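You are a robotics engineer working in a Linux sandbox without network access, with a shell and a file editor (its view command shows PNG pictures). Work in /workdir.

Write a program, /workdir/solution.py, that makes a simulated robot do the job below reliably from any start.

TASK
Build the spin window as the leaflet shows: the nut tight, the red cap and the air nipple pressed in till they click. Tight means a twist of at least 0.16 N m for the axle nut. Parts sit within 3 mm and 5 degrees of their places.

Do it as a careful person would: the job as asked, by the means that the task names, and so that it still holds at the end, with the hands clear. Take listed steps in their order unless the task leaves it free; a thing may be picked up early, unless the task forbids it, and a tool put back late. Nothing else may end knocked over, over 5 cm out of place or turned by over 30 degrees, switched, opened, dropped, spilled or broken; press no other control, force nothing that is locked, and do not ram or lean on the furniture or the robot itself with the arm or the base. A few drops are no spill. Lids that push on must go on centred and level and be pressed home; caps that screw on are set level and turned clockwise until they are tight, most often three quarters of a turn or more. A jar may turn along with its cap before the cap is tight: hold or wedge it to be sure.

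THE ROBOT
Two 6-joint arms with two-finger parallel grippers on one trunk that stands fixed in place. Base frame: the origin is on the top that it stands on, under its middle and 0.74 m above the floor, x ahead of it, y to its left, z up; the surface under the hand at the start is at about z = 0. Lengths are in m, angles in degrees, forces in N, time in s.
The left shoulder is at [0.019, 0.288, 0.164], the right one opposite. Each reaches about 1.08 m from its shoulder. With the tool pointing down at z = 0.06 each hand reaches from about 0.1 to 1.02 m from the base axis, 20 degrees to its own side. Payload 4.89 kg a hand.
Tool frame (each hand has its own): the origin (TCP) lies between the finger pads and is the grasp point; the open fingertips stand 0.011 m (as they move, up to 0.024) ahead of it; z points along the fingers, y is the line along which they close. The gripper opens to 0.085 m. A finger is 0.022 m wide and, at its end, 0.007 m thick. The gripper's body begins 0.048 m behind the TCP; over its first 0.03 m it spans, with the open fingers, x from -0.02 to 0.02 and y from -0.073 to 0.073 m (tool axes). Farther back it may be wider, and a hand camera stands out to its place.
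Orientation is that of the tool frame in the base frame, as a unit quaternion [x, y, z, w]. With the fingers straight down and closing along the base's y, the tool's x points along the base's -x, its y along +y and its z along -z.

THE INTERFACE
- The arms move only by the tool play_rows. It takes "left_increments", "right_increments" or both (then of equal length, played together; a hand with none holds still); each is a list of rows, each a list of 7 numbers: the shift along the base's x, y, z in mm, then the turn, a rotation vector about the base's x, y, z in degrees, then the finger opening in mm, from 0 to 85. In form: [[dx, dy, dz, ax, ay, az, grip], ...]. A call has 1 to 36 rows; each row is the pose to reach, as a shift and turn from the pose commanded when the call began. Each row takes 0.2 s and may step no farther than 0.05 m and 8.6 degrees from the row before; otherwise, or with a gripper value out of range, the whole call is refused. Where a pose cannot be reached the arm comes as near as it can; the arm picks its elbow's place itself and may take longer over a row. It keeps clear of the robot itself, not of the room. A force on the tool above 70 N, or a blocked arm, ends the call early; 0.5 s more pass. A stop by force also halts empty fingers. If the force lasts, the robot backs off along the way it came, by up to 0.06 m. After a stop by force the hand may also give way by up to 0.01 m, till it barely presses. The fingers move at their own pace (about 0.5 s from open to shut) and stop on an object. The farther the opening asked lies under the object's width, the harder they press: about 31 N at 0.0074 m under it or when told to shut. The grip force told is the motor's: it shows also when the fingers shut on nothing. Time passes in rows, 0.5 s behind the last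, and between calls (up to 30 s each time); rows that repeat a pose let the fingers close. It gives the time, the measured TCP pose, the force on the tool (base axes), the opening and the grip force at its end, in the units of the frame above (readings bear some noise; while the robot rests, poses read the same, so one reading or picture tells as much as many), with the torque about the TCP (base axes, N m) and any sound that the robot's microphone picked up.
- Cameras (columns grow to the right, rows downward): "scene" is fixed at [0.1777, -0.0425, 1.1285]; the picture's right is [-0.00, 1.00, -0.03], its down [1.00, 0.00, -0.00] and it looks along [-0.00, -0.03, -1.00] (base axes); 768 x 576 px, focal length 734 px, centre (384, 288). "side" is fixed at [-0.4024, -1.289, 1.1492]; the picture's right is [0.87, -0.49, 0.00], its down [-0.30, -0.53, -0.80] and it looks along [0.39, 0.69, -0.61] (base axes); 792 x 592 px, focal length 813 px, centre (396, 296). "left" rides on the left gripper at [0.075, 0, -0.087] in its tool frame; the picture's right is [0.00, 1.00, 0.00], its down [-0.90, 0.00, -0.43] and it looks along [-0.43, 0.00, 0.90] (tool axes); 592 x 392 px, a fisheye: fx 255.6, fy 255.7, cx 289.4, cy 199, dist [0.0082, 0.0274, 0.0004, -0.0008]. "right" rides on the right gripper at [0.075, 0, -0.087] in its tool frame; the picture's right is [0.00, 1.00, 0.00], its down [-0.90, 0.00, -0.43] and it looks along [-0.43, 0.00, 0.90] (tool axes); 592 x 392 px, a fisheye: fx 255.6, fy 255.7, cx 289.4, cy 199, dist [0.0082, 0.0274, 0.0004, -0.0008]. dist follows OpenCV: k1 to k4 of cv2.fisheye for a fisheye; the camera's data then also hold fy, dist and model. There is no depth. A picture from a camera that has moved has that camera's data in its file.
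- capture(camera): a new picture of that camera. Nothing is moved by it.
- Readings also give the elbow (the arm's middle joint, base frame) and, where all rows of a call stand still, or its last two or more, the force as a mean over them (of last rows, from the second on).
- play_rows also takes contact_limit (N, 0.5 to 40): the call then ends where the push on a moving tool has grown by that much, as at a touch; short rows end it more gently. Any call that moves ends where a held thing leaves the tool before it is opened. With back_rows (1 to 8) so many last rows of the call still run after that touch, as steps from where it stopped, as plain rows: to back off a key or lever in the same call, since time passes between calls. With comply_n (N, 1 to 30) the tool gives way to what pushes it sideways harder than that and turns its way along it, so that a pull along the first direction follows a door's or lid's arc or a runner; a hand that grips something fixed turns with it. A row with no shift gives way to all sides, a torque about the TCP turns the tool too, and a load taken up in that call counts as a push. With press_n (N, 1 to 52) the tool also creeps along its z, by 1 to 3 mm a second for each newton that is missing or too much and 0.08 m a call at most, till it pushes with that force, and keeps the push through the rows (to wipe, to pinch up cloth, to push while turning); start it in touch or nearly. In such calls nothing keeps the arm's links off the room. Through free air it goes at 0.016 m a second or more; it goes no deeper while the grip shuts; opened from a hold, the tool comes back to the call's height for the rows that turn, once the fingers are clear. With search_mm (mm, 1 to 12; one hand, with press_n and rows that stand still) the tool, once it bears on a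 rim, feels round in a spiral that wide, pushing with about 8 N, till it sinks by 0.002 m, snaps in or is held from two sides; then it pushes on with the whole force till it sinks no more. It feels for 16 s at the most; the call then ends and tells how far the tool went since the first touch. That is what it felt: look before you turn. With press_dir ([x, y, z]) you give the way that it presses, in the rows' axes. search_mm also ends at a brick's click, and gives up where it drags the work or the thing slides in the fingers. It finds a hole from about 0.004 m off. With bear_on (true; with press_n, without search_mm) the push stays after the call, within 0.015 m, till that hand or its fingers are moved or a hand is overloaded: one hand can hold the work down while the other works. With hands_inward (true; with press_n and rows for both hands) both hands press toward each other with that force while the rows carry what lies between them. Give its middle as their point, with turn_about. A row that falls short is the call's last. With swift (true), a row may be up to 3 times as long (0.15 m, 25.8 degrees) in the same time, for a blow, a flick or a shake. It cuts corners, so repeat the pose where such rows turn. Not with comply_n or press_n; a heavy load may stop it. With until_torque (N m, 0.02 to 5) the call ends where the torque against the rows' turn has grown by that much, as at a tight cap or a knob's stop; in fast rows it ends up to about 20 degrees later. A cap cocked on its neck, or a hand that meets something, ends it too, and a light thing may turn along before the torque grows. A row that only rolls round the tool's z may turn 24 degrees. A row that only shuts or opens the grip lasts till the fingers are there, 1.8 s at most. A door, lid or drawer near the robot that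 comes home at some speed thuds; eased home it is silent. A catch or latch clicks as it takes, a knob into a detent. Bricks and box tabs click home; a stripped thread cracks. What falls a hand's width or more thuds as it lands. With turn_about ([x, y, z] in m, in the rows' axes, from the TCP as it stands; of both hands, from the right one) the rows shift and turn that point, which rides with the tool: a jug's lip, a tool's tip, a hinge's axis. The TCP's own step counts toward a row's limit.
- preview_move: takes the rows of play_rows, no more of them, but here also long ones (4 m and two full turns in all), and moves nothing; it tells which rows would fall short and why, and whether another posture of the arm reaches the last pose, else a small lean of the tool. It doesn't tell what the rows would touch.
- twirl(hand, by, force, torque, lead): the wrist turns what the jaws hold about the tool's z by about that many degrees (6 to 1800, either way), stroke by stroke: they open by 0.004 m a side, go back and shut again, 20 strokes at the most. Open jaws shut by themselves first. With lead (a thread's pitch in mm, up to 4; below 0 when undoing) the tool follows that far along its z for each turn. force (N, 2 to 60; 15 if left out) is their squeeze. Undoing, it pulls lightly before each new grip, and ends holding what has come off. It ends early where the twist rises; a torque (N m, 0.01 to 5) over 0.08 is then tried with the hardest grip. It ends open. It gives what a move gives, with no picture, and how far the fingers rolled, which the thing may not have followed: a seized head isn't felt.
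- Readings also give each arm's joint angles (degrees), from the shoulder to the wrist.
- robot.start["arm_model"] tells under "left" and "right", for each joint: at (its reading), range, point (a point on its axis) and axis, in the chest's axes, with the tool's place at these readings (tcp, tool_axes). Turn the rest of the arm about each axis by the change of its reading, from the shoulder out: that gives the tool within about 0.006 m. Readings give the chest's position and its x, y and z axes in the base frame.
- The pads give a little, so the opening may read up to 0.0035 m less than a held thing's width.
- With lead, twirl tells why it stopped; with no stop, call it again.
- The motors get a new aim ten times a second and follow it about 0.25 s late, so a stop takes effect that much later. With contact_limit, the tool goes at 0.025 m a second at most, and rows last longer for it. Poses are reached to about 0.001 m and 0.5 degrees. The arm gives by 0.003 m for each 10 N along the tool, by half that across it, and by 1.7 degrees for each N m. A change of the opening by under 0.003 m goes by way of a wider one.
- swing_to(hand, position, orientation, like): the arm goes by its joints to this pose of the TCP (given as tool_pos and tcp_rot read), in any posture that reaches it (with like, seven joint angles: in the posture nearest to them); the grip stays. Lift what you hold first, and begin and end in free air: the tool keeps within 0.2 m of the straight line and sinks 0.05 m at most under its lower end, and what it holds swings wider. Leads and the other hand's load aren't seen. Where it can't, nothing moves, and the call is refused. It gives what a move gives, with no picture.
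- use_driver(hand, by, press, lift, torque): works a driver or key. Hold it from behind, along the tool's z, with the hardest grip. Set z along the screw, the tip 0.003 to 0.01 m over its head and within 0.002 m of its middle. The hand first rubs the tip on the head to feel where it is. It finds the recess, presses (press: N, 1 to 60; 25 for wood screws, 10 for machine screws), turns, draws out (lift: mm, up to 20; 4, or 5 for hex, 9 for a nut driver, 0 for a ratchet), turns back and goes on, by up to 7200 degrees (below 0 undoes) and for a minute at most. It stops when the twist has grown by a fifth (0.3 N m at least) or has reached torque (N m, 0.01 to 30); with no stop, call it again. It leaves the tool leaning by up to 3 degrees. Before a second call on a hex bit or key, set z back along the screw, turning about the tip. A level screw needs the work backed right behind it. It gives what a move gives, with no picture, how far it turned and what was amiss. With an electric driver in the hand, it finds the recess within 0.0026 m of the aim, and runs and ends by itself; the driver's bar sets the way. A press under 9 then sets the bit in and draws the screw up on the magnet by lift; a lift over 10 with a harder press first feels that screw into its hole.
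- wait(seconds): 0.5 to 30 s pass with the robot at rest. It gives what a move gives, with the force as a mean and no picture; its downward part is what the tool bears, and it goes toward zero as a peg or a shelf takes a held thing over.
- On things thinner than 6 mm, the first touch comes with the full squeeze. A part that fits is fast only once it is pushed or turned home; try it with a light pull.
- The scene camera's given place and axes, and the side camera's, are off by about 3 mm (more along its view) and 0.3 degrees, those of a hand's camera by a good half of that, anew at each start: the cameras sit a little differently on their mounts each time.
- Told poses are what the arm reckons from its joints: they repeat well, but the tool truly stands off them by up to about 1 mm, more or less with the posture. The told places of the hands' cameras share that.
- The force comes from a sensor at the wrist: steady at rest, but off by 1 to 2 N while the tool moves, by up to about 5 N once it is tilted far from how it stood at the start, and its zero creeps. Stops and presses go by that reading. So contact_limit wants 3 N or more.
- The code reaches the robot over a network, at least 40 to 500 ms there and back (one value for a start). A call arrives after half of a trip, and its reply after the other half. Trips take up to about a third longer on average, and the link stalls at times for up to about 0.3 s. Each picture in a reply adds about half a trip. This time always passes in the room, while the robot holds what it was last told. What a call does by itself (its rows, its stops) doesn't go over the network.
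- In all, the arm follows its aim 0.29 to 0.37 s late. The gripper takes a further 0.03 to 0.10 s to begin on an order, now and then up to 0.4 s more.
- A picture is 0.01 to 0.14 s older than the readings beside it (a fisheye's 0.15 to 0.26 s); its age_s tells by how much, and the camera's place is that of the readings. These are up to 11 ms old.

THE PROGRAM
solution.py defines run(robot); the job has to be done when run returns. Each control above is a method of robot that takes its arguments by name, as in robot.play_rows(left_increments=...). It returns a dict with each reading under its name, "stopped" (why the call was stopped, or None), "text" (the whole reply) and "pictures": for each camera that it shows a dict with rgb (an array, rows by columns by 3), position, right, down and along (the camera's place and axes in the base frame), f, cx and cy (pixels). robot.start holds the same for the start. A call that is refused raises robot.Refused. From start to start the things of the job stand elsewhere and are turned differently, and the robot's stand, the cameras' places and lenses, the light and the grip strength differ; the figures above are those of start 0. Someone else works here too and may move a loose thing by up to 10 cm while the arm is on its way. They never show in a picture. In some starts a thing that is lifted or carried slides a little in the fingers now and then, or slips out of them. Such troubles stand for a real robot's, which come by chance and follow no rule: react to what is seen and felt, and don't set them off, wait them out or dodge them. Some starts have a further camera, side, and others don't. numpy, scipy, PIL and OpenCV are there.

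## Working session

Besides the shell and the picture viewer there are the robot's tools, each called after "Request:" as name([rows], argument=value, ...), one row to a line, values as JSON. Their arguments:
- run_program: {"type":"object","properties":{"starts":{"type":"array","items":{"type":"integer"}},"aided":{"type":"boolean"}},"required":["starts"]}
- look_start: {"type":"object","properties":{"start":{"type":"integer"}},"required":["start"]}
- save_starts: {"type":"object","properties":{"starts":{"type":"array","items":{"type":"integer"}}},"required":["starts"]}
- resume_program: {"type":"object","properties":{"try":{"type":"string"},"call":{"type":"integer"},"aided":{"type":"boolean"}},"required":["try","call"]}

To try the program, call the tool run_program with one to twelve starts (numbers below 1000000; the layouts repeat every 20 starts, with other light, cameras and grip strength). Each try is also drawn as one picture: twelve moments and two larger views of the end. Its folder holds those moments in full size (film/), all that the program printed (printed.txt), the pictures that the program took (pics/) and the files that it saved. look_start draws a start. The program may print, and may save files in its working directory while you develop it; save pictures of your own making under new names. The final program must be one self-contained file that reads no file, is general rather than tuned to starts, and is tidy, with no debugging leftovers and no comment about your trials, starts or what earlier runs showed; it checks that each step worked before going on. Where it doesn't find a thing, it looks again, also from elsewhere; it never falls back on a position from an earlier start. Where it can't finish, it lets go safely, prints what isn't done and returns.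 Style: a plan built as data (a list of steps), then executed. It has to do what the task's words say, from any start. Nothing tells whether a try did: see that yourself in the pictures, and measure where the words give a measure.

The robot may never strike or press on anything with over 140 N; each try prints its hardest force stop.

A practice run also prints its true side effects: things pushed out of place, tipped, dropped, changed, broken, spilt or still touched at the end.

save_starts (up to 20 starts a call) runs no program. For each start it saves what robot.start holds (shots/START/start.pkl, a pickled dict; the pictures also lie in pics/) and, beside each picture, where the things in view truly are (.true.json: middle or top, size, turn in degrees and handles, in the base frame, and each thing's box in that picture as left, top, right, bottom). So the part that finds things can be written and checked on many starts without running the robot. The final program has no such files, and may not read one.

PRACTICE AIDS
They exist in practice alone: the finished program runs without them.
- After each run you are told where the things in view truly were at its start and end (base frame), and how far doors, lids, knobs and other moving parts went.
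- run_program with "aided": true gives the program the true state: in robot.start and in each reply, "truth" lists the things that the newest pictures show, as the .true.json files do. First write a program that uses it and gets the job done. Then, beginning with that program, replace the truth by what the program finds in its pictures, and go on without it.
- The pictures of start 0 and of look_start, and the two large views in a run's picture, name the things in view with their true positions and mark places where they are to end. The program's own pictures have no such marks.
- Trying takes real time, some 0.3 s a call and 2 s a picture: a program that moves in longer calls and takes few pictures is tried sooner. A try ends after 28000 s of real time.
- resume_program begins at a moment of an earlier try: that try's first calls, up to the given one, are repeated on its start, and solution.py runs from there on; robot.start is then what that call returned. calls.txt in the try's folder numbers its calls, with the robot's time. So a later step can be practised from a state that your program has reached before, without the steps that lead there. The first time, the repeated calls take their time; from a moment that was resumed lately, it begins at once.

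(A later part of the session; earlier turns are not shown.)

```bash
cd /workdir; cat src/f_pick.py
```

```text
# ---------------------------------------------------------------- picking parts up and putting them down

# How a part is held: its width there, the fingertips' height over its foot, and how far off its axis.
Grip = namedtuple("Grip", "width tip aside", defaults=[0.0])
# The tool round a part, the part's width there, the opening on the way in, and whether the part keeps its pose.
Grasp = namedtuple("Grasp", "pose width opening exact")
SLACK = 0.016
SQUEEZE = 0.008
BITE = 0.005
SPOTS = [np.array([x, y, 0.0]) for x in np.arange(0.14, 0.35, 0.025) for y in np.arange(-0.25, 0.26, 0.025)]


def lowest_tip(pose, gap):
    return pose.to_base(np.concatenate(gripper_boxes(gap)[:2]))[:, 2].min()


def off_ground(part, pose, gap):
    """The tool lifted, if need be, so that its fingertips clear what the part rests on."""
    return pose.shifted(UP * max(0.0, max(part.bottom, 0.0) + MM - lowest_tip(pose, gap)))


def exact_grasp(part, grip, yaw, slant=0.0):
    """The tool across the part, turned by yaw about the part's axis and by slant about the closing line."""
    upturned = part.tilt > 135
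    axes = tilted(-part.axis if upturned else part.axis) @ turn(UP * yaw) @ DOWN @ turn([0, slant + 180 * upturned, 0])
    height = grip.tip + BITE * (1 + abs(np.sin(np.radians(2 * slant))))
    pose = Pose(part.foot + height * part.axis + grip.aside * axes[:, 1], axes).backed(fingertip(grip.width) - BITE)
    return Grasp(off_ground(part, pose, grip.width), grip.width, grip.width + SLACK, True)


def pinch(part, yaw, slant, along):
    """The tool round the part however that lies, and shifted along the pads: to fetch it out of a tight place."""
    axes = turn(UP * yaw) @ DOWN @ turn([0, slant, 0])
    across = (part.pose.to_base(part.shape.rims) - part.middle) @ axes[:, 1]
    width = min(np.ptp(across), OPEN)
    pose = Pose(part.middle + axes @ [along, across.max() - width / 2, BITE - fingertip(width)], axes)
    return Grasp(off_ground(part, pose, width), width, width + 0.006, False)


def best_rest(slant):
    """The least tilt at which a part held at this slant can be put down; the camera limits the lean."""
    return next(tilt for tilt in (0, 90, -90, 180) if -35 <= wrap(slant - tilt) <= 70)


class Picker(Bench):
    """Adds picking up and putting down.

    part: the part being worked on, as it was last seen; held: that part in the tool's frame, if held;
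    grasp: how it was taken; foiled: the grasps at which the fingers did not get hold of it.
    """
    part = held = grasp = foiled = None

    @property
    def carried(self):
        return Thing(self.held.shape, self.tool.carrying(self.held.pose))

    @property
    def lean(self):
        """How far the hand has to lean to stand the held part up, or to bring it a quarter turn nearer to that."""
        x, _, z = self.held.axis if self.grasp.exact else self.grasp.pose.axes[2]
        slant = np.degrees(np.arctan2(x, -z))
        return wrap(slant - best_rest(slant))

    def can_stand_up(self, lean):
        """Whether the held part gets upright with the hand leaning no more than this."""
        return self.grasp.exact and abs(self.lean) <= lean and (turn([0, self.lean, 0]) @ self.held.axis)[2] < -0.9

    def hover(self, grasp):
        """The tool drawn back from the grasp till the fingertips are well over the part and the work beside it."""
        top = max(self.part.top, skyline(self.work, grasp.pose.place[None], 0.03)[0])
        return grasp.pose.backed((top + 0.016 - lowest_tip(grasp.pose, 0.02)) / -grasp.pose.axes[2, 2])

    def crowding(self, points, views):
        """A measure of how many of the points lie in known things, or where the views show no bare bench."""
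        hits = points[:, 2] < skyline(self.obstacles, points, MM) - 1.5 * MM
        close = points[:, 2] < skyline(self.obstacles, points, 0.005)
        bare = [view.shows(points) * view.calm(points)
                * (view.paint("wood", points) + view.paint("board", points) * (points[:, 2] > BOARD)) for view in views]
        doubt = (1 - np.max(bare, 0)) * np.interp(points[:, 2], [0.03, 0.08, 0.15], [1.0, 0.1, 0.0])
        return 150 * hits.any() + 15 * hits.sum() + 5 * close.sum() + doubt.sum()

    def grasps(self, hand, grip):
        """The ways to grasp the part that are in the hand's range, with the work that each leaves, the least first."""
        part, turns = self.part, np.arange(0.0, 360, 15)
        plumb = {part.tilt, -part.tilt} if part.tilt > FALLEN else {0.0}
        slants = [wrap(angle + lean) for angle in plumb for lean in (0, -17, 17, -33, 33)]
        works = {}
        for angle, yaw in zip(np.radians(turns), bearing(part.axis) + turns):
            for slant in slants:
                askew = abs(np.sin(angle)) * length(part.axis[:2])
                aim = partial(exact_grasp, grip=grip, yaw=yaw, slant=slant)
                works[aim] = 3 * min(abs(slant), 33) + abs(best_rest(slant)) + 60 * askew
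            for slant, along in product((0, -10, 10), (0, -4, 4, -7, 7, -9, 9)):
                askew = abs(np.sin(2 * angle)) * length(part.axis[:2])
                aim = partial(pinch, yaw=yaw, slant=slant, along=along * MM)
                works[aim] = 110 + part.tilt + abs(slant) + along ** 2 + 3 * askew * part.shape.height / MM
        for aim in sorted(works, key=works.get):
            grasp = aim(part)
            if grasp.opening <= OPEN and length(grasp.pose.lean) < 36 and self.arms.in_range(hand, grasp.pose):
                yield aim, works[aim]

    def ranked_hands(self, grip):
        def cost(hand):
            remoteness = length(self.part.middle - self.arms.base[hand]) + 0.35 * (hand != self.hand)
            return next((work for _, work in self.grasps(hand, grip)), 999) + 30 * remoteness

        return sorted(HANDS, key=cost)

    def ranked_grasps(self, grip, views):
        """The ways for the working hand to grasp the part, the roomiest and handiest first."""
        views, costs = nearest_views(views + self.overview, self.part.middle, 6), {}
        for aim, work in self.grasps(self.hand, grip):
            if work > min(costs.values(), default=work) + 100:
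                break
            pose, _, opening, _ = aim(self.part)
            costs[aim] = (work + self.crowding(pose.to_base(hand_points(opening)), views)
                          + abs(wrap(pose.yaw - 20 * INWARD[self.hand])) / 25
                          + sum(60 * (pose.axes[:, 1] @ grasp.pose.axes[:, 1]) ** 2 for grasp in self.foiled))
        return sorted(costs, key=costs.get)

    def update_part(self, views):
        """Notes how the part stands in the views; if it is no longer there, finds where it went."""
        if self.housing.skyline(self.part.middle[None], 0.01)[0]:
            self.housing = find_housing(views, self.fixtures) or self.housing
        seen = self.recognise(self.part.shape, self.part.middle, views)
        if seen and seen.shape in REVERSIBLE and seen.axis @ self.part.axis < -0.8:
            seen = seen.moved(0, 180 * seen.pose.axes[:, 0])
        self.part = seen or self.search(self.part.shape, views)
        if not seen:
            raise Setback(f"the {self.part.shape.name} was found elsewhere")

    def holds(self):
        return self.arms.gap(self.hand) > self.arms.opening[self.hand] + 0.002

    def check_hold(self):
        if not self.holds() or self.grasp.exact and abs(self.arms.gap(self.hand) - self.grasp.width) > 0.004:
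            raise Setback(f"the {self.part.shape.name} is not in the fingers")

    def pick(self, grip, views):
        """Picks the part up, after a last look from just over it; tells whether the hand could get there."""
        for aim in self.ranked_grasps(grip, views)[:60]:
            before, grasp = self.part, aim(self.part)
            lifted = self.arms.within_reach(self.hand, grasp.pose.raised(TRAVEL_HEIGHT))
            way = self.way_to([self.hover(grasp), grasp.pose, lifted], TRAVEL_HEIGHT)
            if way:
                self.arms.grip(self.hand, grasp.width + SLACK)
                self.arms.move(self.hand, *way)
                views = [*views, self.look()]
                self.update_part(views)
                if length(self.part.axis - before.axis) > 0.3:
                    return len(views) < 7 and self.pick(grip, views)
                self.take(aim(self.part))
                return True
        return False

    def reach_round(self, grasp):
        """Feels the fingers down round the part; if they land on something, once more with less room.

        Gives the grasp, which is a mere pinch where they stop short but still reach the part.
        """
        self.arms.move(self.hand, self.hover(grasp).backed(-0.008))
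        if self.arms.feel(self.hand, grasp.pose) and length(self.tool.place - grasp.pose.place) > 2.5 * MM:
            self.arms.move(self.hand, self.tool.backed(0.002))
            self.arms.grip(self.hand, grasp.width + 0.003)
            self.arms.feel(self.hand, grasp.pose)
        if length(self.tool.place - grasp.pose.place) < 2.5 * MM:
            return grasp
        self.foiled.append(grasp)
        if len(self.foiled) > 1 and lowest_tip(self.tool, grasp.width) < self.part.top - BITE:
            return grasp._replace(exact=False)
        self.arms.move(self.hand, self.hover(grasp), step=0.012)
        raise Setback(f"the fingers met something beside the {self.part.shape.name}")

    def shut_on(self, part, grasp, squeeze=SQUEEZE):
        self.arms.grip(self.hand, (grasp.width - squeeze) * grasp.exact)
        self.held, self.grasp = Thing(part.shape, self.tool.seeing(part.pose)), grasp

    def take(self, grasp):
        grasp = self.reach_round(grasp)
        self.shut_on(self.part, grasp)
        if not self.holds():
            self.mirages.append(self.part)
            self.foiled.append(grasp)
        self.check_hold()
        way_out = self.part.axis if grasp.exact and self.part.tilt < FALLEN else UP
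        self.arms.move(self.hand, self.arms.within_reach(self.hand, self.tool.shifted(0.025 * way_out)), step=0.012)
        self.check_hold()

    def measure_held(self, view):
        """Notes how the part sits in the fingers now."""
        part, (x, y, z) = self.carried, view.tool.axes.T
        firm = fitted(part, [view], (2, 0.5, 0.15, 0.2, 0.2, 0.2), axes=view.tool.axes)
        guesses = [slid(part.moved(0, tilt * y), [view], 0.008, ways=np.array([x, z])) for tilt in (0, -7, 7, -15, 15)]
        loose = fitted(best(guesses), [view], (3, 0.5, 3, 1, 5, 1), axes=view.tool.axes)
        self.dev_held(part, firm, loose, view)  # dev
        part = loose if loose.match - firm.match > 0.03 + 15 * length(loose.middle - firm.middle) else firm
        if not is_shown(part, [view], leniency=0.6):
            raise Setback(f"the {part.shape.name} is not seen in the fingers")
        self.held = Thing(part.shape, view.tool.seeing(part.pose))

    def release(self):
        """Opens the fingers a little, and draws them straight up off the part."""
        self.part, self.held = self.carried, None
        self.arms.grip(self.hand, self.arms.gap(self.hand) + 0.008)
        clear = self.tool.raised(max(self.part.top + 0.05, 0.11))
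        self.arms.move(self.hand, self.arms.within_reach(self.hand, clear), step=0.02)

    def resting_poses(self):
        """Poses of the tool that set the held part on the bench, those with most room to take it again first."""
        shape, gap, lean = self.held.shape, self.arms.gap(self.hand), self.lean
        hand = hand_points(gap + SLACK)
        under_joint = box_points((-0.04, 0.04), (-0.04, 0.04), (-0.055, -0.055))
        room = np.concatenate([circle(radius, MM + BOARD * (radius > shape.size + 0.012), 0.01)[0]
                               for radius in np.linspace(0, shape.size + 0.04, 7)])

        def pose_at(spot, yaw):
            axes = turn(UP * yaw * INWARD[self.hand]) @ DOWN @ turn([0, lean, 0])
            return Pose(Thing.resting(shape, spot, axes @ self.held.axis, 0).foot - axes @ self.held.foot, axes)

        def cost(pose):
            part = Thing(shape, pose.carrying(self.held.pose))
            again = exact_grasp(part, Grip(gap, 0.005), bearing(-part.axis), 57).pose if part.tilt > FALLEN else pose
            wrist = [joint + under_joint for joint in self.arms.wrist_joints(self.hand, pose)]
            points = np.concatenate([at_height(part.middle, 0) + room, pose.to_base(hand), again.to_base(hand), *wrist])
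            effort = 50 * level_distance(pose.place, self.tool.place) + abs(wrap(pose.yaw - self.tool.yaw)) / 25
            return self.crowding(points, self.overview) + effort + 50 * (not self.arms.in_range(self.hand, again))

        spots = [spot for spot in SPOTS if self.arms.in_range(self.hand, Pose.down(spot - 0.05 * UP, 0))]
        poses = [pose_at(spot, yaw) for spot, yaw in product(spots, (135, 90, 45, 0, -80))]
        return sorted((pose for pose in poses if self.arms.in_range(self.hand, pose) and self.is_clear(pose)), key=cost)

    def put_down(self):
        """Sets the held part down in the open, upright if the hand can lean that far, or else where it was."""
        for pose in [*self.resting_poses()[:100], self.grasp.pose]:
            way = self.way_to([pose.shifted(0.025 * UP), pose], TRAVEL_HEIGHT + 0.02)
            if way:
                self.arms.move(self.hand, *way, step=0.03)
                break
        self.arms.feel(self.hand, self.tool.shifted(-(self.carried.bottom + 0.004) * UP), step=0.003)
        self.release()
```

```bash
cd /workdir; cat src/g_build.py src/h_plan.py src/dev_rec.py src/dev_run.py src/dev_drop.py
```

```text
# ---------------------------------------------------------------- fitting the parts

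PITCH = 0.0015
TIGHT = 0.25
STROKE = 300


class Builder(Picker):
    """Adds the ways to fit a part, and the check that it sits."""

    def __init__(self, robot, plan):
        super().__init__(robot)
        self.plan = plan

    @property
    def steps_left(self):
        return self.plan[len(self.fixtures):]

    def seating_pose(self, step, yaw):
        """The tool's pose at which the held part is on its seat."""
        axes = turn(UP * yaw) @ DOWN
        axes = turn(swing(axes @ self.held.axis, UP)) @ axes
        return Pose(self.housing.pose.to_base(step.seat) - axes @ self.held.foot, axes)

    def over_seat(self, step, height, yaw=None):
        """The tool's pose at which the held part hangs over its seat, its foot at this height."""
        return self.seating_pose(step, self.tool.yaw if yaw is None else yaw).shifted(UP * (height - step.seat[2]))

    def off_line(self, step, part):
        """How far the part's edges are from being centred and level over the seat."""
        aside = level_distance(part.foot, self.housing.pose.to_base(step.seat))
        return aside + length(part.axis - UP) * part.shape.radius

    def carry(self, step):
        """Carries the part to over its seat, clear of the work."""
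        clear = skyline(self.work, self.housing.foot[None], 0.1)[0] + 0.014

        def cost(yaw):
            points = self.seating_pose(step, yaw).to_base(hand_points(step.grip.width + SLACK))
            hits = (points[:, 2] < skyline(self.things, points, 0.004)).sum()
            return 5 * hits + abs(wrap(yaw - 45 * INWARD[self.hand])) / 20 + abs(wrap(yaw - self.tool.yaw)) / 25

        for yaw in sorted(np.arange(-180.0, 180, 15), key=cost):
            poses = [self.over_seat(step, clear, yaw), self.seating_pose(step, yaw)]
            way = self.way_to(poses, poses[0].place[2])
            if way:
                return self.arms.move(self.hand, *way, step=0.03)
        raise Setback(f"the hand cannot reach the seat of the {step.shape.name}")

    def correction(self, step):
        """Looks at the part and the work; gives how far the part is off its line."""
        view = self.look()
        self.check_hold()
        self.measure_held(view)
        self.measure_housing(view, [self.carried])
        return self.off_line(step, self.carried)

    def line_up(self, step):
        """Brings the part to just over the mouth of its seat."""
        for _ in range(3):
            self.carry(step)
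            if self.correction(step) > 0.006:
                continue
            self.arms.move(self.hand, self.over_seat(step, self.carried.foot[2] - 0.005))
            touched = self.arms.feel(self.hand, self.over_seat(step, step.mouth + 0.007), step=0.005)
            if not touched and self.correction(step) < 0.003:
                return self.arms.feel(self.hand, self.over_seat(step, step.mouth + 0.002))
        raise Setback(f"the {step.shape.name} could not be lined up")

    def lower(self, step):
        """Lowers the part as far as it goes by itself; feels for the way in where it catches."""
        self.line_up(step)
        self.arms.feel(self.hand, self.over_seat(step, step.stop - MM))
        for width in (2.5, 4.0):
            if not step.is_reached(self.carried) and self.holds():
                self.arms.press(self.hand, 8, search_mm=width)
            if not step.is_reached(self.carried):
                self.arms.feel(self.hand, self.tool.shifted(UP * (step.stop - MM - self.carried.foot[2])))
        self.check_hold()
        if not step.is_reached(self.carried):
            raise Setback(f"the {step.shape.name} did not go in")

    def is_placed(self, step, part):
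        """Whether the part is in its place, but for being fastened."""
        return self.off_line(step, part) < 0.005 and step.is_reached(part)

    def place(self, step):
        """Gets the part into its place, with the hand that suits best, unless it is there already."""
        for hand in self.ranked_hands(step.grip):
            self.use(hand)
            self.arms.grip(hand, OPEN)
            views = self.look_round(self.part.middle)
            self.update_part(views)
            if self.is_placed(step, self.part) and (step.fasten or self.sits(step, self.part)):
                return None
            snagged = step.snags and level_distance(self.part.middle, self.housing.foot) < 0.05
            if step.snags and self.grasp and not snagged:
                self.check_last_part()
            if self.pick(step.grip, views):
                if snagged or not self.can_stand_up(step.lean):
                    raise Setback(f"the {step.shape.name} has to be put down and taken anew")
                self.lower(step)
                return self.release()
        raise Setback(f"no hand can reach the {step.shape.name}")

    def go_over_seat(self, step, height):
        seat = at_height(self.housing.pose.to_base(step.seat), height)
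        yaws = [self.tool.yaw, 45 * INWARD[self.hand], 90 * INWARD[self.hand]]
        near = level_distance(self.tool.place, seat) < 0.07 and self.tool.place[2] > height - 0.03
        if near and self.arms.can_follow(self.hand, [Pose.down(seat, yaws[0])]):
            self.arms.move(self.hand, Pose.down(seat, yaws[0]))
        elif not any(self.go(Pose.down(seat, yaw)) for yaw in yaws):
            raise Setback(f"the hand cannot reach the seat of the {step.shape.name}")

    def grip_nut(self, step, height, roll, squeeze):
        """Takes the nut anew, with the tool on the axle's line and the wrist wound back."""
        arms, hand = self.arms, self.hand
        arms.grip(hand, step.grip.width + SLACK)
        self.held = None
        if self.measure_housing(self.look(), riding(self.housing, [step.fixture])) > 0.005:
            raise Setback("the housing has moved")
        nut = Thing.resting(step.shape, self.housing.foot, UP, height)
        grasp = exact_grasp(nut, step.grip, arms.pan(hand, Pose.down(nut.foot, 0)) + roll)
        arms.wind(hand, grasp.pose)
        self.shut_on(nut, grasp, squeeze)
        self.check_hold()

    def tighten(self):
        """Turns on in small steps; tells whether the twist has reached what counts as tight."""
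        for _ in range(12):
            self.arms.play(self.hand, [self.arms.row(self.hand, vector=-angle * UP) for angle in (1.5, 3, 3)])
            if self.arms.twist(self.hand) > TIGHT:
                return True
        return False

    def screw_tight(self, step):
        """Runs the nut down stroke by stroke till it bears, and tightens it."""
        self.go_over_seat(step, TRAVEL_HEIGHT)
        height = step.stop
        for _ in range(14):
            self.grip_nut(step, height, STROKE / 2, 0.005)
            height = max(step.seat[2], height - PITCH * STROKE / 360)
            if self.arms.screw(self.hand, STROKE, 0.12):
                self.grip_nut(step, height, 0, 0.012)
                if self.tighten():
                    return self.release()
        raise Setback("the nut did not get tight")

    def press_home(self, step):
        """Presses on the part with shut fingers, harder each time, till it is heard to click in."""
        if self.arms.heard_snap():
            return
        top = step.seat[2] + step.shape.height + fingertip(0)
        self.go_over_seat(step, top + 0.025)
        self.arms.grip(self.hand, 0)
        self.arms.feel(self.hand, Pose(at_height(self.tool.place, top - MM), self.tool.axes), step=0.003)
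        for force in (7, 10, 14, 19, 25):
            if not self.arms.heard_snap():
                self.arms.press(self.hand, force)
        self.arms.move(self.hand, self.tool.raised(top + 0.03), step=0.015)
        if not self.arms.heard_snap():
            raise Setback(f"the {step.shape.name} did not click in")

    def sits(self, step, part):
        return length(part.foot - self.housing.pose.to_base(step.seat)) < 0.0025 and part.tilt < 5

    def check_seat(self, step):
        """Looks whether the part sits on its seat."""
        self.go_over_seat(step, max(self.tool.place[2], 0.11))
        self.arms.grip(self.hand, OPEN)
        view = self.look()
        self.measure_housing(view, riding(self.housing, [step.fixture]))
        wanted = riding(self.housing, [step.fixture])[0]
        part = fitted(wanted, [view], (0.3, 0.3, 3, 3, 3, 0.1), self.work)
        self.dev_seat(wanted, part, view, self.work)  # dev
        if not (is_shown(part, [view], self.work, 0.7) and self.sits(step, part)):
            raise Setback(f"the {step.shape.name} is not seen on its seat")

    def check_last_part(self):
        """Looks whether the part that was fitted last still sits; if not, its step is the next one again."""
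        self.fixtures.pop()
        try:
            self.check_seat(self.steps_left[0])
        except Setback as setback:
            self.loose.append(self.part)
            raise Relapse(setback) from None
        self.fixtures.append(self.steps_left[0].fixture)

    def let_go(self):
        """Frees the hand without dropping anything."""
        if self.held and self.holds() and not self.is_placed(self.steps_left[0], self.carried):
            self.put_down()
        elif self.held:
            self.release()

    def attempt(self, step):
        self.let_go()
        self.place(step)
        if step.fasten:
            step.fasten(self, step)
        self.check_seat(step)

    def do(self, step):
        """Carries out a step of the plan; after a setback it looks how things stand and goes on from there."""
        self.seat, self.grasp, self.mirages, self.foiled = step.seat, None, [], []
        self.arms.sounds, self.arms.dead_ends = [], []
        self.part = next((part for part in self.loose if part.shape is step.shape), None)
        self.part = self.part or persist(partial(self.search, step.shape), 3)
        self.loose = [part for part in self.loose if part is not self.part]
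        persist(partial(self.attempt, step), 16)
        self.fixtures.append(step.fixture)

    def build(self):
        while self.steps_left:
            self.do(self.steps_left[0])

    def withdraw(self):
        """Lets go of what the hand may still hold, and lifts it clear."""
        self.let_go()
        self.arms.move(self.hand, self.arms.within_reach(self.hand, self.tool.raised(TRAVEL_HEIGHT)))
        self.arms.grip(self.hand, OPEN)
        self.go(self.arms.circling(self.hand, 0), SWEEP_HEIGHT)


# ---------------------------------------------------------------- the plan

@dataclass
class Step:
    """One part and how it is fitted. Places and heights are those of its foot, in the housing's frame.

    seat: where it ends; mouth: where its fit begins; stop: how far down the fingers take it;
    fasten: what gets it home from there, if its weight does not; lean: how far the hand may lean at it;
    snags: whether, lifted off the work again, it can draw the part before it out.
    """
    shape: Turned
    grip: Grip
    seat: tuple
    mouth: float
    stop: float
    fasten: Callable = None
    lean: float = 25
    snags: bool = False

    @property
    def fixture(self):
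        return Thing(self.shape, ORIGIN.shifted(self.seat))

    def is_reached(self, part):
        return part.foot[2] < self.stop + 0.0025


PLAN = [
    Step(STATOR, Grip(0.045, 0.005), seat=(0, 0, 0.012), mouth=0.028, stop=0.012),
    Step(BEARING, Grip(0.028, 0.001), seat=(0, 0, 0.028), mouth=0.056, stop=0.028),
    Step(SPACER, Grip(0.018, 0.002), seat=(0, 0, 0.036), mouth=0.056, stop=0.036),
    Step(BEARING, Grip(0.028, 0.001), seat=(0, 0, 0.048), mouth=0.056, stop=0.048),
    Step(ROTOR, Grip(0.042, 0.028), seat=(0, 0, 0.013), mouth=0.039, stop=0.013, snags=True),
    Step(DISC, Grip(0.044, 0.0075), seat=(0, 0, 0.0587), mouth=0.068, stop=0.0587),
    Step(NUT, Grip(0.0295, 0.021), seat=(0, 0, 0.056), mouth=0.072, stop=0.064, fasten=Builder.screw_tight),
    Step(CAP, Grip(0.036, 0.003), seat=(0, 0, 0.077), mouth=0.088, stop=0.0775, fasten=Builder.press_home),
    Step(RING, Grip(0.0128, 0.016, aside=0.0606), seat=(0, 0, 0.042), mouth=0.056, stop=0.0515),
    Step(NIPPLE, Grip(0.0145, 0.013), seat=(0.094, 0, 0.020), mouth=0.034, stop=0.025, fasten=Builder.press_home,
         lean=70),
]


def run(robot):
    builder = Builder(robot, PLAN)
    try:
        persist(partial(builder.survey, [step.shape for step in PLAN]), 2)
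        persist(builder.build, 3, Relapse)
    except Failure as failure:
        print(f"Stopping, as {failure}.")
    try:
        persist(builder.withdraw, 3)
    except Failure as failure:
        print(f"The hand may not be clear, as {failure}.")
    missing = ", ".join(step.shape.name for step in builder.steps_left)
    print(f"Not fitted: {missing}." if missing else "The spin window is built.")

# ---- dev: recording proxy
import pickle, time, builtins, traceback
_T0 = time.time()
TRACED = 'survey calibrate search measure_housing look_round update_part pick take release carry correction line_up lower place check_seat do put_down tighten withdraw go_over_seat'.split()
def log(*a):
    with open('log.txt', 'a') as f: builtins.print(*a, file=f)
class Rec:
    def __init__(s, robot):
        s._r = robot; s.Refused = robot.Refused; s.start = dict(robot.start); s.n = 0
        if 'arm_model' not in s.start:
            s.start['arm_model'] = {'left': {'point': [[0.06, 0.42, 0]]}, 'right': {'point': [[0.06, -0.42, 0]]}}
        s.last = None; s.hs = []; s.tag = ''; s.truth = None; s.builder = None; s.seen = {}
    def state(s, h):
        b = s.builder
        if b is None or h not in HANDS: return None
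        f = lambda t: None if t is None else (t.shape.name, t.pose.place, t.pose.axes)
        return dict(mount=(b.mounts[h].place, b.mounts[h].axes), held=f(b.held), housing=f(b.housing), fixtures=[f(t) for t in b.fixtures], loose=[f(t) for t in b.loose])
    def __getattr__(s, name):
        def call(**kw):
            s.n += 1
            try: r = getattr(s._r, name)(**kw)
            except s.Refused as e:
                log(f'  #{s.n} {name} REFUSED {e}'); raise
            if name == 'capture':
                h = kw['camera']; c = r['pictures'][h]; s.truth = r.get('truth')
                d = {k: v for k, v in c.items() if k != 'rgb'}
                d['png'] = cv2.imencode('.png', c['rgb'])[1]
                with open('views.pkl', 'ab') as f: pickle.dump(dict(n=s.n, hand=h, pic=d, reading=s.last, tag=s.tag, truth=r.get('truth'), state=s.state(h)), f)
                log(f'  #{s.n} capture {h}')
                for t in r.get('truth') or []:
                    k = (t['name'], tuple(t['centre']), t.get('tilt'))
                    if k not in s.seen and 'foot_top_z' in t: s.seen[k] = 1; log('      TRUE', t['name'], (np.array(t['centre']) * 1000).round().tolist(), t['foot_top_z'], 'tilt', t['tilt'], 'yaw', t['yaw'])
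            elif name == 'preview_move':
                log(f'  #{s.n} preview', r['text'][:60], r['text'].partition('(')[2][:70])
            else:
                s.last = {k: v for k, v in r.items() if k.startswith(('left_', 'right_'))}
                hs = [h for h in HANDS if h + '_increments' in kw or kw.get('hand') == h] or s.hs
                s.hs = hs
                extra = [l.split('; the commanded')[0].replace('the force on the tool changed by as much as was asked', 'touch') for l in r['text'].split('\n') if not l.startswith(('clock', 'left_', 'right_', 'chest', 'left joints', 'right joints'))]
                opts = {k: v for k, v in kw.items() if not k.endswith('increments') and k != 'seconds'}
                for h in hs:
                    rows = kw.get(h + '_increments')
                    log(f"  #{s.n} t={r['clock']} {name[:4]} {h[0]}", f'{len(rows)}x{np.round(rows[-1], 1).tolist()}' if rows else '', opts or '', '->', (np.array(r[h + '_tool_pos']) * 1000).round(1).tolist(),
                        'F', r[h + '_force'], 'Tz', r[h + '_wrist_torque'][2], 'g', round(r[h + '_finger_gap'] * 1000, 1), r[h + '_finger_force'], *extra)
            return r
        return call

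np.set_printoptions(precision=2, suppress=True, linewidth=200)
def desc(t): return f'{t.shape.name} foot {t.foot*1000} tilt {t.tilt:.1f} m {t.match:.2f}' if isinstance(t, Thing) else (t.shape.name if isinstance(t, Step) else (t.name if isinstance(t, Turned) else ('%.4f' % t if isinstance(t, float) else (str(t) if isinstance(t, (bool, np.bool_, str)) else ''))))
def _held(self, part, firm, loose, view):
    f = lambda t: f'{view.tool.to_own(t.foot)*1000} {np.degrees(view.tool.axes.T @ t.axis)[:2]} m {t.match:.2f}'
    log('    HELD', part.shape.name, 'was', f(part), 'firm', f(firm), 'loose', f(loose), 'col %.2f' % colour_share(firm, [view]))
def _seat(self, wanted, part, view, screens):
    log('    SEAT', part.shape.name, (part.foot - wanted.foot) * 1000, 'tilt %.1f m %.2f col %.2f' % (part.tilt, part.match, colour_share(part, [view], screens)))
def dev_seen(level, askew, views, screens):
    log('      SEEN', len(views), desc(level), 'c %.2f |' % colour_share(level, views, screens), desc(askew).partition('foot')[2], 'c %.2f' % colour_share(askew, views, screens))
Builder.dev_held = _held; Builder.dev_seat = _seat
_stack = []
def _trace(name):
    f = getattr(Builder, name)
    def g(self, *a, **k):
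        _stack.append(name); self.robot.tag = '/'.join(_stack); self.robot.builder = self
        log(' ' * len(_stack) + '>' + name, *map(desc, a))
        try: r = f(self, *a, **k)
        except Exception as e:
            log(' ' * len(_stack) + '!' + name, repr(e)); raise
        finally:
            _stack.pop(); self.robot.tag = '/'.join(_stack)
        d = desc(r[0] if isinstance(r, tuple) else r)
        if d: log(' ' * len(_stack) + ' <' + name, d, desc(self.housing) if name == 'measure_housing' else '')
        if name == 'update_part': log(' ' * len(_stack) + ' <update_part', desc(self.part))
        if name == 'survey': log('\n'.join(map(desc, self.loose)))
        return r
    setattr(Builder, name, g)
for _n in TRACED:
    if hasattr(Builder, _n): _trace(_n)
def print(*a): builtins.print(*a); log('PRINT', *a)
_run = run
def run(robot):
    robot = Rec(robot)
    try: _run(robot)
    except Exception: log(traceback.format_exc()); builtins.print(traceback.format_exc()[-400:])
    log('real', time.time() - _T0, 'cpu', time.process_time())

# ---- dev: lets go of parts on purpose, to practise the recovery
_carry0 = Builder.carry; _dropped = set()
def _carry(self, step):
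    k = next(i for i, s in enumerate(PLAN) if s is step)
    seed = int(self.robot.start['pictures']['left']['rgb'].sum())
    if k in np.random.default_rng([seed, 5]).choice(DROPS, COUNT, replace=False) and k not in _dropped:
        _dropped.add(k); rng = np.random.default_rng([k, seed])
        clear = skyline(self.work, self.housing.foot[None], 0.1)[0] + 0.014
        goal = self.over_seat(step, clear, 45 * INWARD[self.hand])
        way = self.arms.route(self.hand, self.tool, goal, goal.place[2])[:rng.choice([2, 4, 5, 6, 7, 7, 8, 8, 9])]
        self.arms.move(self.hand, *way, step=0.03)
        o = self.arms.opening[self.hand]; self.arms.grip(self.hand, o + 0.014); self.arms.grip(self.hand, o)
        log('PRINT DROPPED', desc(self.carried)); self.check_hold()
    return _carry0(self, step)
Builder.carry = _carry
def print(*a):
    log('PRINT', *a)
    if not a[0].startswith('Trying'): builtins.print(*a)
```

```bash
cd /workdir; grep -n "leant\|Traceback\|REFUSED" runs/017_start129/log.txt | cut -c1-400; cat my/ev.sh my/chk.sh my/at.sh my/lg.sh; grep -n ">do\|PRINT" runs/017_start129/log.txt
```

```text
1105:  #638 t=908.2 play r 14x[0.6, -0.0, -62.6, -0.3, 0.2, 0.0, 6.5] {'contact_limit': 4.0} -> [394.6, 51.5, 73.2] F [1.0, 0.1, 2.0] Tz -0.07 g 15.9 29.1 the right forearm leant on something, up to 10 N
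1113:  #641 t=910.8 play r 3x[0.2, -0.7, -5.0, 0.6, -0.3, -0.1, 6.5] {'contact_limit': 4.0} -> [395.0, 50.3, 67.5] F [1.0, -0.4, 0.4] Tz -0.11 g 15.9 29.1 the right forearm leant on something, up to 4 N
1116:  #643 t=930.2 play r 8x[0.0, 0.0, 0.0, 0.0, 0.0, 0.0, 6.5] {'press_n': 8, 'press_dir': [0, 0, -1], 'search_mm': 2.5} -> [394.4, 51.5, 55.5] F [-3.4, 3.9, 9.1] Tz -0.3 g 15.9 28.9 the right tool went since the first touch: [-0.0003, 0.0006, -0.0003] the right forearm leant on something, up to 4 N
#!/bin/bash
# ev.sh runs... : one line of events per run
for d in "$@"; do echo -n "${d##*start}: "; grep -E "^PRINT" $d/log.txt | sed -E 's/PRINT //; s/Trying again, as //; s/ foot .*//; s/DROPPED [a-z]+ /\/\/DROP /; s/the (left|right) arm was stopped \(stopped in row [0-9]+ \([a-z]+ hand\): //; s/; the commanded.*//; s/the held thing left the tool/SLIP/; s/the (motor |ball |bearing |glass |axle |hub |guard |air )?(stator|bearing|spacer|rotor|disc|nut|cap|ring|nipple) ?//; s/is not in the fingers/empty/; s/was found elsewhere/moved/; s/has to be stood up and taken anew/stand/; s/the fingers met something beside/met/; s/looks different from near by/differs/; s/[ .]+$//' | cut -c1-45 | uniq -c | sed -E 's/^ +1 //; s/^ +([0-9]+) /\1x /' | tr '\n' ','; echo; done
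#!/bin/bash
for d in "$@"; do f=$d/log.txt; echo -n "${d##*start}: Tz "; grep -B1 "<tighten True" $f | grep -o "Tz [-0-9.]*" | cut -c4- | tr '\n' ' '; grep -o "heard[^;]*" $f | grep -o -E "snap|pop|click|crack|thud|[a-z]+$" | uniq -c | sed -E 's/ +//g' | tr '\n' ' '; grep -o "hardest press[^N]*N" $f | tail -1 | tr '\n' ' '; grep -c -E "leant|Traceback|REFUSED" $f | tr '\n' ' '; python - $f <<'P'
import sys,re,numpy as np
t=open(sys.argv[1]).read(); F=np.array([eval(x) for x in re.findall(r' F (\[[^]]*\])',t)]); print('maxF %.0f'%np.linalg.norm(F,axis=1).max(),'search',t.count('search_mm'),'cpu',t.split()[-1][:3])
P
done
#!/bin/bash
# at.sh run pattern before after [nth] [width]
n=$(grep -n -E "$2" /workdir/runs/$1/log.txt | sed -n "${5:-1}p" | cut -d: -f1)
/workdir/my/lg.sh $1 $((n-$3)) $((n+$4)) 400 | sed -E "s/t=[0-9.]+ play //; s/\{'contact_limit': 4.0\}/CL/; s/stopped in row/STOP/; s/\((left|right) hand\)//; s/([0-9])\.[0-9]+([],])/\1\2/g; s/, /,/g" | cut -c1-${6:-150}
#!/bin/bash
# lg.sh run from to : condensed log
sed -n "$2,$3p" /workdir/runs/$1/log.txt | grep -v -E "capture|preview every|wait |>look_round|>update_part|^ +!|>line_up|>lower|<pick|>correction|>measure_h" | sed -E "s/head pan, tilt: \[[^]]*\]//; s/; the commanded pose is now the measured one//; s/ Tz [-0-9.]+//; s/  +/ /g" | cut -c1-${4:-190}
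141: >do motor stator
213: >do ball bearing
285: >do bearing spacer
356: >do ball bearing
428: >do rotor
498: >do glass disc
568: >do axle nut
727: >do hub cap
807: >do guard ring
877: >do air nipple
978:PRINT Trying again, as the air nipple did not click in.
1017:PRINT Trying again, as the air nipple was found elsewhere.
1051:PRINT Trying again, as the air nipple has to be put down and taken anew.
1140:PRINT The spin window is built.
```

```bash
cd /workdir; my/lg.sh 017_start129 925 1141 230 | sed -E "s/t=[0-9.]+ play //; s/\{'contact_limit': 4.0\}/CL/" | cut -c1-230
```

```text
 HELD air nipple was [-0.49 -0.21 37.6 ] [-0.06 0.12] m 0.00 firm [-0.38 -0.2 37.63] [-0. 0.14] m 0.37 loose [ 2.11 0.05 40.1 ] [-7.2 -0.1] m 0.45 col 0.83
 <measure_housing 0.0005 window housing foot [286.63 39.22 0.01] tilt 0.0 m 0.87
 <correction 0.0041 
 >carry air nipple
 #534 r 7x[-2.3, 0.0, 70.5, 2.5, -7.0, -14.9, 6.5] -> [377.1, 35.9, 148.8] F [-0.5, -0.2, -0.8] g 13.9 23.2
 HELD air nipple was [ 2.22 -0.02 40.09] [-7.35 0. ] m 0.00 firm [ 0.82 0.5 40.09] [-7.35 0.01] m 0.28 loose [-5.48 0.16 46.18] [-3.52 0.41] m 0.52 col 0.76
 <measure_housing 0.0003 window housing foot [286.73 39.35 0.01] tilt 0.0 m 0.88
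 <correction 0.0078 
 >carry air nipple
 #538 r 4x[-4.7, 0.3, 6.0, 0.4, 3.6, -15.0, 6.5] -> [372.3, 36.0, 154.6] F [-0.4, 0.0, -0.9] g 13.9 23.1
 HELD air nipple was [-5.42 0.06 46.19] [-3.59 0.56] m 0.00 firm [-5.46 0.01 46.18] [-3.6 0.56] m 0.53 loose [-4.24 0.15 44.07] [-2.9 0.2] m 0.52 col 0.90
 <measure_housing 0.0005 window housing foot [286.47 39.2 0.01] tilt 0.0 m 0.85
 <correction 0.0004 
 #541 r 1x[-0.3, -0.1, -5.0, -0.0, 0.1, -0.0, 6.5] -> [372.6, 36.3, 149.6] F [-0.8, -0.4, -0.8] g 13.9 23.3
 #542 r 14x[-0.5, -0.4, -62.8, -0.0, 0.1, -0.0, 6.5] CL -> [371.5, 35.9, 86.6] F [-0.9, -0.4, -0.6] g 13.9 22.8
 HELD air nipple was [-5.39 -0.09 46.18] [-3.68 0.7 ] m 0.00 firm [-5.41 0.05 46.17] [-3.71 0.69] m 0.52 loose [-4.87 0.16 45.88] [-4.73 0.45] m 0.52 col 0.90
 <measure_housing 0.0005 window housing foot [286.74 39.48 0.01] tilt 0.0 m 0.83
 <correction 0.0009 
 #545 r 3x[0.8, 0.2, -5.0, 0.1, -0.0, 0.0, 6.5] CL -> [372.6, 35.9, 82.0] F [-0.3, -0.1, -0.1] g 13.9 23.4
 <line_up False 
 #546 r 5x[-0.3, 0.2, -12.3, 0.1, -0.2, 0.0, 6.5] CL -> [372.8, 36.4, 72.0] F [-0.8, 0.1, 0.1] g 13.9 22.7 stopped in row 5 (right hand): touch
 >release
 #547 r 2x[0.0, 0.0, 0.0, 0.0, 0.0, 0.0, 21.9] -> [372.8, 36.4, 71.9] F [-0.9, 0.2, -0.5] g 22.0 0.0
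 #548 r 4x[-0.0, -0.0, 46.2, -0.0, 0.0, 0.0, 21.9] -> [372.5, 36.1, 118.1] F [-0.6, -0.1, -0.9] g 22.0 0.2
 >go_over_seat air nipple 0.1111
 #550 r 1x[8.2, 0.7, -7.0, -0.7, 3.8, 0.0, 21.9] -> [380.9, 36.9, 111.3] F [-1.0, -0.4, -0.5] g 22.0 0.0
 #551 r 2x[0.0, 0.0, 0.0, 0.0, 0.0, 0.0, 0.0] -> [380.9, 36.9, 111.2] F [-1.0, 0.0, -0.5] g 0.0 26.7
 #552 r 10x[0.0, 0.0, -26.1, -0.0, -0.0, 0.0, 0.0] CL -> [381.1, 37.0, 84.7] F [-0.6, -0.4, 0.2] g 0.0 26.6
 #553 r 8x[0.0, 0.0, 0.0, 0.0, 0.0, 0.0, 0.0] {'press_n': 7, 'press_dir': [0, 0, -1]} -> [380.5, 36.9, 64.4] F [-0.3, -0.6, -0.3] g 0.0 27.2
 #554 r 8x[0.0, 0.0, 0.0, 0.0, 0.0, 0.0, 0.0] {'press_n': 10, 'press_dir': [0, 0, -1]} -> [380.5, 36.8, 57.9] F [-3.2, -2.8, 9.7] g 0.0 25.0
 #555 r 8x[0.0, 0.0, 0.0, 0.0, 0.0, 0.0, 0.0] {'press_n': 14, 'press_dir': [0, 0, -1]} -> [380.5, 36.8, 57.9] F [-4.4, -3.7, 14.8] g 0.0 24.9
 #556 r 8x[0.0, 0.0, 0.0, 0.0, 0.0, 0.0, 0.0] {'press_n': 19, 'press_dir': [0, 0, -1]} -> [380.5, 36.9, 57.9] F [-5.1, -4.5, 17.3] g 0.0 25.2
 #557 r 8x[0.0, 0.0, 0.0, 0.0, 0.0, 0.0, 0.0] {'press_n': 25, 'press_dir': [0, 0, -1]} -> [380.5, 36.9, 57.9] F [-6.6, -6.1, 24.8] g 0.0 25.1
 #558 r 5x[0.0, 0.0, 58.2, -0.0, -0.0, 0.0, 0.0] -> [380.4, 36.9, 106.1] F [-0.4, 0.1, -0.7] g 0.0 27.0
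 #559 r 1x[0.1, 0.0, 10.0, 0.0, -0.1, -0.0, 0.0] -> [380.3, 36.6, 116.2] F [-0.6, 0.2, -0.7] g 0.0 27.2
PRINT Trying again, as the air nipple did not click in.
 >place air nipple
 #560 r 2x[0.0, 0.0, 0.0, 0.0, 0.0, 0.0, 85.0] -> [380.4, 36.6, 116.0] F [-1.1, -0.3, -0.5] g 85.3 0.0
 #562 r 15x[-2.8, 20.1, 24.0, -0.1, -0.5, 99.9, 85.0] -> [377.5, 57.2, 140.2] F [-1.4, -0.9, -0.5] g 85.3 0.1
 #566 r 13x[23.3, -16.7, -0.3, -0.3, 0.5, -89.9, 85.0] -> [401.2, 40.7, 139.7] F [-0.9, 0.2, -1.3] g 85.3 0.0
 #570 r 12x[-13.1, -22.5, 0.3, -0.2, 0.1, -80.3, 85.0] -> [388.2, 18.2, 139.8] F [-0.7, -0.2, -0.7] g 85.3 0.1
 SEEN 3 air nipple foot [382.4 27.55 24. ] tilt 0.0 m 0.16 c 0.00 | [352.2 32.16 23.46] tilt 80.2 m 0.34 c 0.00
 >search air nipple 
 SEEN 3 air nipple foot [424.37 12.26 8. ] tilt 0.0 m 0.16 c 0.53 | [461.17 -2.76 6.14] tilt 87.6 m 0.40 c 0.97
 SEEN 1 air nipple foot [ 475.52 -190.91 14. ] tilt 0.0 m 0.09 c 0.01 | [ 471.05 -178.93 8.89] tilt 21.1 m 0.13 c 0.05
 SEEN 1 air nipple foot [ 497.27 -165.26 14. ] tilt 0.0 m 0.10 c 0.02 | [ 472.3 -161.79 13.67] tilt 104.4 m 0.25 c 0.00
 #574 r 23x[50.1, 6.6, 0.2, 0.8, -0.4, 170.0, 85.0] -> [438.6, 25.0, 140.2] F [-1.4, 0.0, -0.6] g 85.3 0.0
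 #578 r 13x[22.9, -16.3, -0.1, -0.5, -0.2, -89.8, 85.0] -> [461.5, 8.4, 139.9] F [-1.3, 0.2, -0.6] g 85.3 0.0
 #582 r 12x[-12.7, -22.2, 0.0, -0.0, -0.3, -80.0, 85.0] -> [448.6, -13.7, 140.0] F [-0.5, 0.1, -0.6] g 85.3 0.0
 SEEN 3 air nipple foot [431.45 -0.27 8. ] tilt 0.0 m 0.13 c 0.33 | [461.46 -2.93 7.38] tilt 90.7 m 0.33 c 0.95
 <search air nipple foot [461.46 -2.93 7.38] tilt 90.7 m 0.33 
PRINT Trying again, as the air nipple was found elsewhere.
 >place air nipple
 #586 r 23x[-10.2, 38.4, 0.1, -0.3, 0.2, 170.0, 85.0] -> [437.8, 24.6, 140.3] F [-0.6, -0.1, -0.7] g 85.3 0.1
 #590 r 13x[24.0, -16.2, -0.4, 0.2, 0.1, -89.9, 85.0] -> [462.1, 8.8, 140.4] F [-1.1, -0.4, 0.2] g 85.3 0.0
 #594 r 12x[-13.0, -22.7, -0.4, 0.0, 0.3, -80.2, 85.0] -> [449.3, -13.7, 139.3] F [-0.3, -0.2, -1.0] g 85.3 0.2
 SEEN 3 air nipple foot [431.14 -0.22 8. ] tilt 0.0 m 0.13 c 0.33 | [461.47 -2.99 7.38] tilt 90.9 m 0.32 c 0.96
 <update_part air nipple foot [461.47 -2.99 7.38] tilt 90.9 m 0.32
 >pick 
 #598 r 2x[0.0, 0.0, 0.0, 0.0, 0.0, 0.0, 30.5] -> [449.4, -14.1, 139.3] F [-0.4, -0.3, -0.2] g 31.3 0.1
 #599 r 11x[-20.7, 24.5, -82.2, -12.6, -12.0, 47.6, 30.5] -> [429.1, 9.8, 57.6] F [-0.7, -0.3, -0.4] g 31.3 0.1
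 SEEN 4 air nipple foot [430.91 -0.04 7.99] tilt 0.0 m 0.15 c 0.25 | [461.59 -2.95 6.73] tilt 89.8 m 0.39 c 0.97
 <update_part air nipple foot [461.59 -2.95 6.73] tilt 89.8 m 0.39
 >take 
 #602 r 1x[3.0, -0.5, -8.5, 0.4, 0.8, 0.0, 30.5] -> [430.8, 9.5, 48.9] F [-0.3, -0.4, -0.1] g 31.3 0.1
 #603 r 7x[6.7, -2.6, -21.3, 0.2, 0.1, 0.0, 30.5] CL -> [438.6, 6.7, 27.7] F [-0.1, -0.4, 0.2] g 31.3 0.1
 #604 r 2x[0.0, 0.0, 0.0, 0.0, 0.0, 0.0, 6.5] -> [438.6, 6.7, 27.7] F [-0.4, -0.4, 0.2] g 16.5 29.8
 #605 r 4x[-0.0, -0.0, 25.0, 0.0, 0.0, -0.0, 6.5] -> [437.7, 6.7, 52.8] F [-1.0, -0.3, -1.3] g 16.5 30.3
PRINT Trying again, as the air nipple has to be put down and taken anew.
 >put_down
 #607 r 19x[-298.1, -102.6, 0.5, -0.4, 0.1, -57.8, 6.5] -> [139.8, -95.9, 52.7] F [-0.7, -0.7, 0.0] g 16.5 29.9
 #608 r 11x[0.0, 0.0, -28.4, 0.0, 0.0, -0.0, 6.5] CL -> [140.2, -95.2, 27.6] F [0.4, 0.0, 0.6] g 15.9 30.6 stopped in row 11 (right hand): touch
 >release
 #609 r 2x[0.0, 0.0, 0.0, 0.0, 0.0, 0.0, 23.9] -> [140.2, -95.2, 27.6] F [-0.1, -0.6, -0.1] g 23.5 0.0
 #610 r 6x[-0.0, -0.0, 82.4, 0.0, 0.0, -0.0, 23.9] -> [139.8, -95.9, 109.7] F [-0.2, -0.8, -0.9] g 23.5 0.2
 >place air nipple
 #611 r 2x[0.0, 0.0, 0.0, 0.0, 0.0, 0.0, 85.0] -> [139.8, -95.9, 109.6] F [-0.1, -0.6, -1.1] g 85.3 0.0
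 #613 r 27x[0.2, 16.4, 30.4, -4.4, 24.4, 178.2, 85.0] -> [139.9, -79.0, 140.1] F [-1.0, 0.0, -0.6] g 85.3 0.0
 #617 r 13x[20.3, -16.6, 0.0, -0.1, 0.2, -89.8, 85.0] -> [160.9, -95.7, 140.2] F [-1.0, 0.4, -0.4] g 85.3 0.0
 #621 r 12x[-13.5, -22.3, -0.1, -0.2, -0.1, -80.4, 85.0] -> [146.7, -118.1, 139.8] F [-0.2, -0.4, -0.2] g 85.3 0.0
 SEEN 3 air nipple foot [139.86 -92.93 0. ] tilt 0.0 m 0.11 c 0.70 | [ 144.85 -119.13 7.61] tilt 93.0 m 0.39 c 0.90
 <update_part air nipple foot [ 144.85 -119.13 7.61] tilt 93.0 m 0.39
 >pick 
 #625 r 2x[0.0, 0.0, 0.0, 0.0, 0.0, 0.0, 30.5] -> [146.8, -118.0, 139.8] F [-0.7, -0.1, -0.7] g 29.9 0.1
 #626 r 9x[-11.3, 49.9, -83.1, -32.0, -8.7, -9.1, 30.5] -> [135.7, -68.0, 56.9] F [0.4, -1.0, 0.4] g 29.9 0.1
 SEEN 4 air nipple foot [ 141.28 -100.06 -0. ] tilt 0.0 m 0.09 c 0.62 | [ 144.99 -119.23 6.94] tilt 90.0 m 0.46 c 0.91
 <update_part air nipple foot [ 144.99 -119.23 6.94] tilt 90.0 m 0.46
 >take 
 #629 r 1x[0.7, -6.9, -7.0, 3.1, 0.3, 0.4, 30.5] -> [136.2, -74.9, 50.7] F [0.4, -0.6, 0.1] g 29.9 0.1
 #630 r 8x[2.8, -12.8, -22.9, 0.3, -0.1, -0.2, 30.5] CL -> [139.7, -88.1, 27.2] F [-0.1, -0.6, 0.7] g 29.9 0.1
 #631 r 2x[0.0, 0.0, 0.0, 0.0, 0.0, 0.0, 6.5] -> [139.8, -88.1, 27.3] F [-0.3, -0.7, 0.8] g 15.9 29.4
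 #632 r 4x[-0.0, -0.0, 25.0, 0.0, 0.0, -0.0, 6.5] -> [139.9, -88.1, 52.3] F [0.4, -0.9, -0.6] g 15.9 29.1
 >carry air nipple
 #634 r 26x[254.4, 140.0, 88.2, 30.7, 101.7, 94.1, 6.5] -> [394.1, 51.8, 140.6] F [1.0, 0.1, 0.4] g 15.9 29.2
 HELD air nipple was [-17.15 -0.7 33.4 ] [49.64 -0.34] m 0.00 firm [-18.01 0.22 33.42] [49.62 -0.3 ] m 0.59 loose [-6.95 -0.95 30.85] [42.3 0.57] m 0.51 col 0.82
 <measure_housing 0.0013 window housing foot [286.67 38.69 -0. ] tilt 0.0 m 0.79
 <correction 0.0013 
 #637 r 1x[0.7, -1.0, -4.9, 0.0, -0.3, 0.1, 6.5] -> [394.1, 50.8, 135.9] F [1.3, -0.2, 1.1] g 15.9 29.1
 #638 r 14x[0.6, -0.0, -62.6, -0.3, 0.2, 0.0, 6.5] CL -> [394.6, 51.5, 73.2] F [1.0, 0.1, 2.0] g 15.9 29.1 the right forearm leant on something, up to 10 N
 HELD air nipple was [-17.86 0.19 33.5 ] [49.49 -0.32] m 0.00 firm [-17.87 0.27 33.5 ] [49.49 -0.31] m 0.57 loose [-18.26 0.09 44.18] [45.18 0.04] m 0.67 col 0.84
 <measure_housing 0.0015 window housing foot [286.81 39.46 -0. ] tilt 0.0 m 0.83
 <correction 0.0006 
 #641 r 3x[0.2, -0.7, -5.0, 0.6, -0.3, -0.1, 6.5] CL -> [395.0, 50.3, 67.5] F [1.0, -0.4, 0.4] g 15.9 29.1 the right forearm leant on something, up to 4 N
 <line_up False 
 #642 r 4x[-0.2, 0.4, -11.2, -0.0, 0.1, -0.0, 6.5] CL -> [394.5, 50.3, 65.5] F [-0.1, 0.6, 0.0] g 15.9 29.2 stopped in row 3 (right hand): touch
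 #643 r 8x[0.0, 0.0, 0.0, 0.0, 0.0, 0.0, 6.5] {'press_n': 8, 'press_dir': [0, 0, -1], 'search_mm': 2.5} -> [394.4, 51.5, 55.5] F [-3.4, 3.9, 9.1] g 15.9 28.9 the right tool went since the first touch: [-0.0003, 0.0006
 >release
 #644 r 2x[0.0, 0.0, 0.0, 0.0, 0.0, 0.0, 23.9] -> [394.3, 51.6, 55.4] F [1.0, -0.5, 1.1] g 23.5 0.1
 #645 r 5x[-0.0, -0.0, 60.1, 0.0, -0.0, -0.0, 23.9] -> [396.4, 50.1, 113.6] F [1.3, -0.2, 0.9] g 23.5 0.0
 >go_over_seat air nipple 0.1111
 #647 r 9x[-15.6, -13.5, -2.5, 45.1, -40.9, 0.0, 23.9] -> [380.1, 37.0, 110.7] F [-0.4, -0.1, -0.4] g 23.5 0.0
 #648 r 2x[0.0, 0.0, 0.0, 0.0, 0.0, 0.0, 0.0] -> [380.1, 37.0, 110.7] F [0.0, 0.3, -0.1] g 0.0 28.5
 #649 r 10x[0.0, 0.0, -25.6, 0.0, 0.0, 0.0, 0.0] CL -> [380.1, 37.0, 87.4] F [-0.8, -0.2, -0.3] g 0.0 28.4 heard: snap stopped in row 10 (right hand): touch
 #650 r 3x[0.0, 0.0, 28.7, 0.0, 0.0, 0.0, 0.0] -> [380.3, 37.1, 115.4] F [-0.6, 0.1, -0.5] g 0.0 27.9
 >check_seat air nipple
 >go_over_seat air nipple 0.1154
 #652 r 1x[0.5, -0.5, 0.0, 0.4, 0.0, 0.0, 0.0] -> [380.8, 36.3, 115.9] F [-0.4, 0.4, -0.4] g 0.0 28.3
 #653 r 2x[0.0, 0.0, 0.0, 0.0, 0.0, 0.0, 85.0] -> [381.1, 36.3, 115.3] F [-0.5, -0.4, -0.2] g 85.3 0.1
 <measure_housing 0.0002 window housing foot [286.75 39.55 -0. ] tilt 0.0 m 0.86
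 SEAT air nipple [0.03 0.21 0.89] tilt 0.5 m 0.67 col 0.73
 >withdraw
 #656 r 1x[-0.0, -0.0, 24.6, -0.0, 0.0, 0.0, 85.0] -> [381.2, 36.1, 140.4] F [-0.8, 0.1, -0.8] g 85.3 0.0
 #658 r 13x[38.9, -456.1, 129.6, -0.2, 0.4, -27.6, 85.0] -> [419.5, -420.3, 269.4] F [-0.6, 0.1, -0.1] g 85.3 0.2
PRINT The spin window is built.
real 1626.7283744812012 cpu 89.719892568
```

```bash
cd /workdir; ls runs/017_start129 runs/017_start129/film; cat runs/017_start129/printed.txt | tail -30
```

```text
runs/017_start129:
calls.txt
film
film.png
log.txt
pics
printed.txt
solution.py
views.pkl

runs/017_start129/film:
00_0s.png
01_36s.png
02_64s.png
03_131s.png
04_169s.png
05_244s.png
06_303s.png
07_422s.png
08_524s.png
09_717s.png
10_842s.png
11_950s.png
Trying again, as the air nipple did not click in.
Trying again, as the air nipple was found elsewhere.
Trying again, as the air nipple has to be put down and taken anew.
The spin window is built.
```

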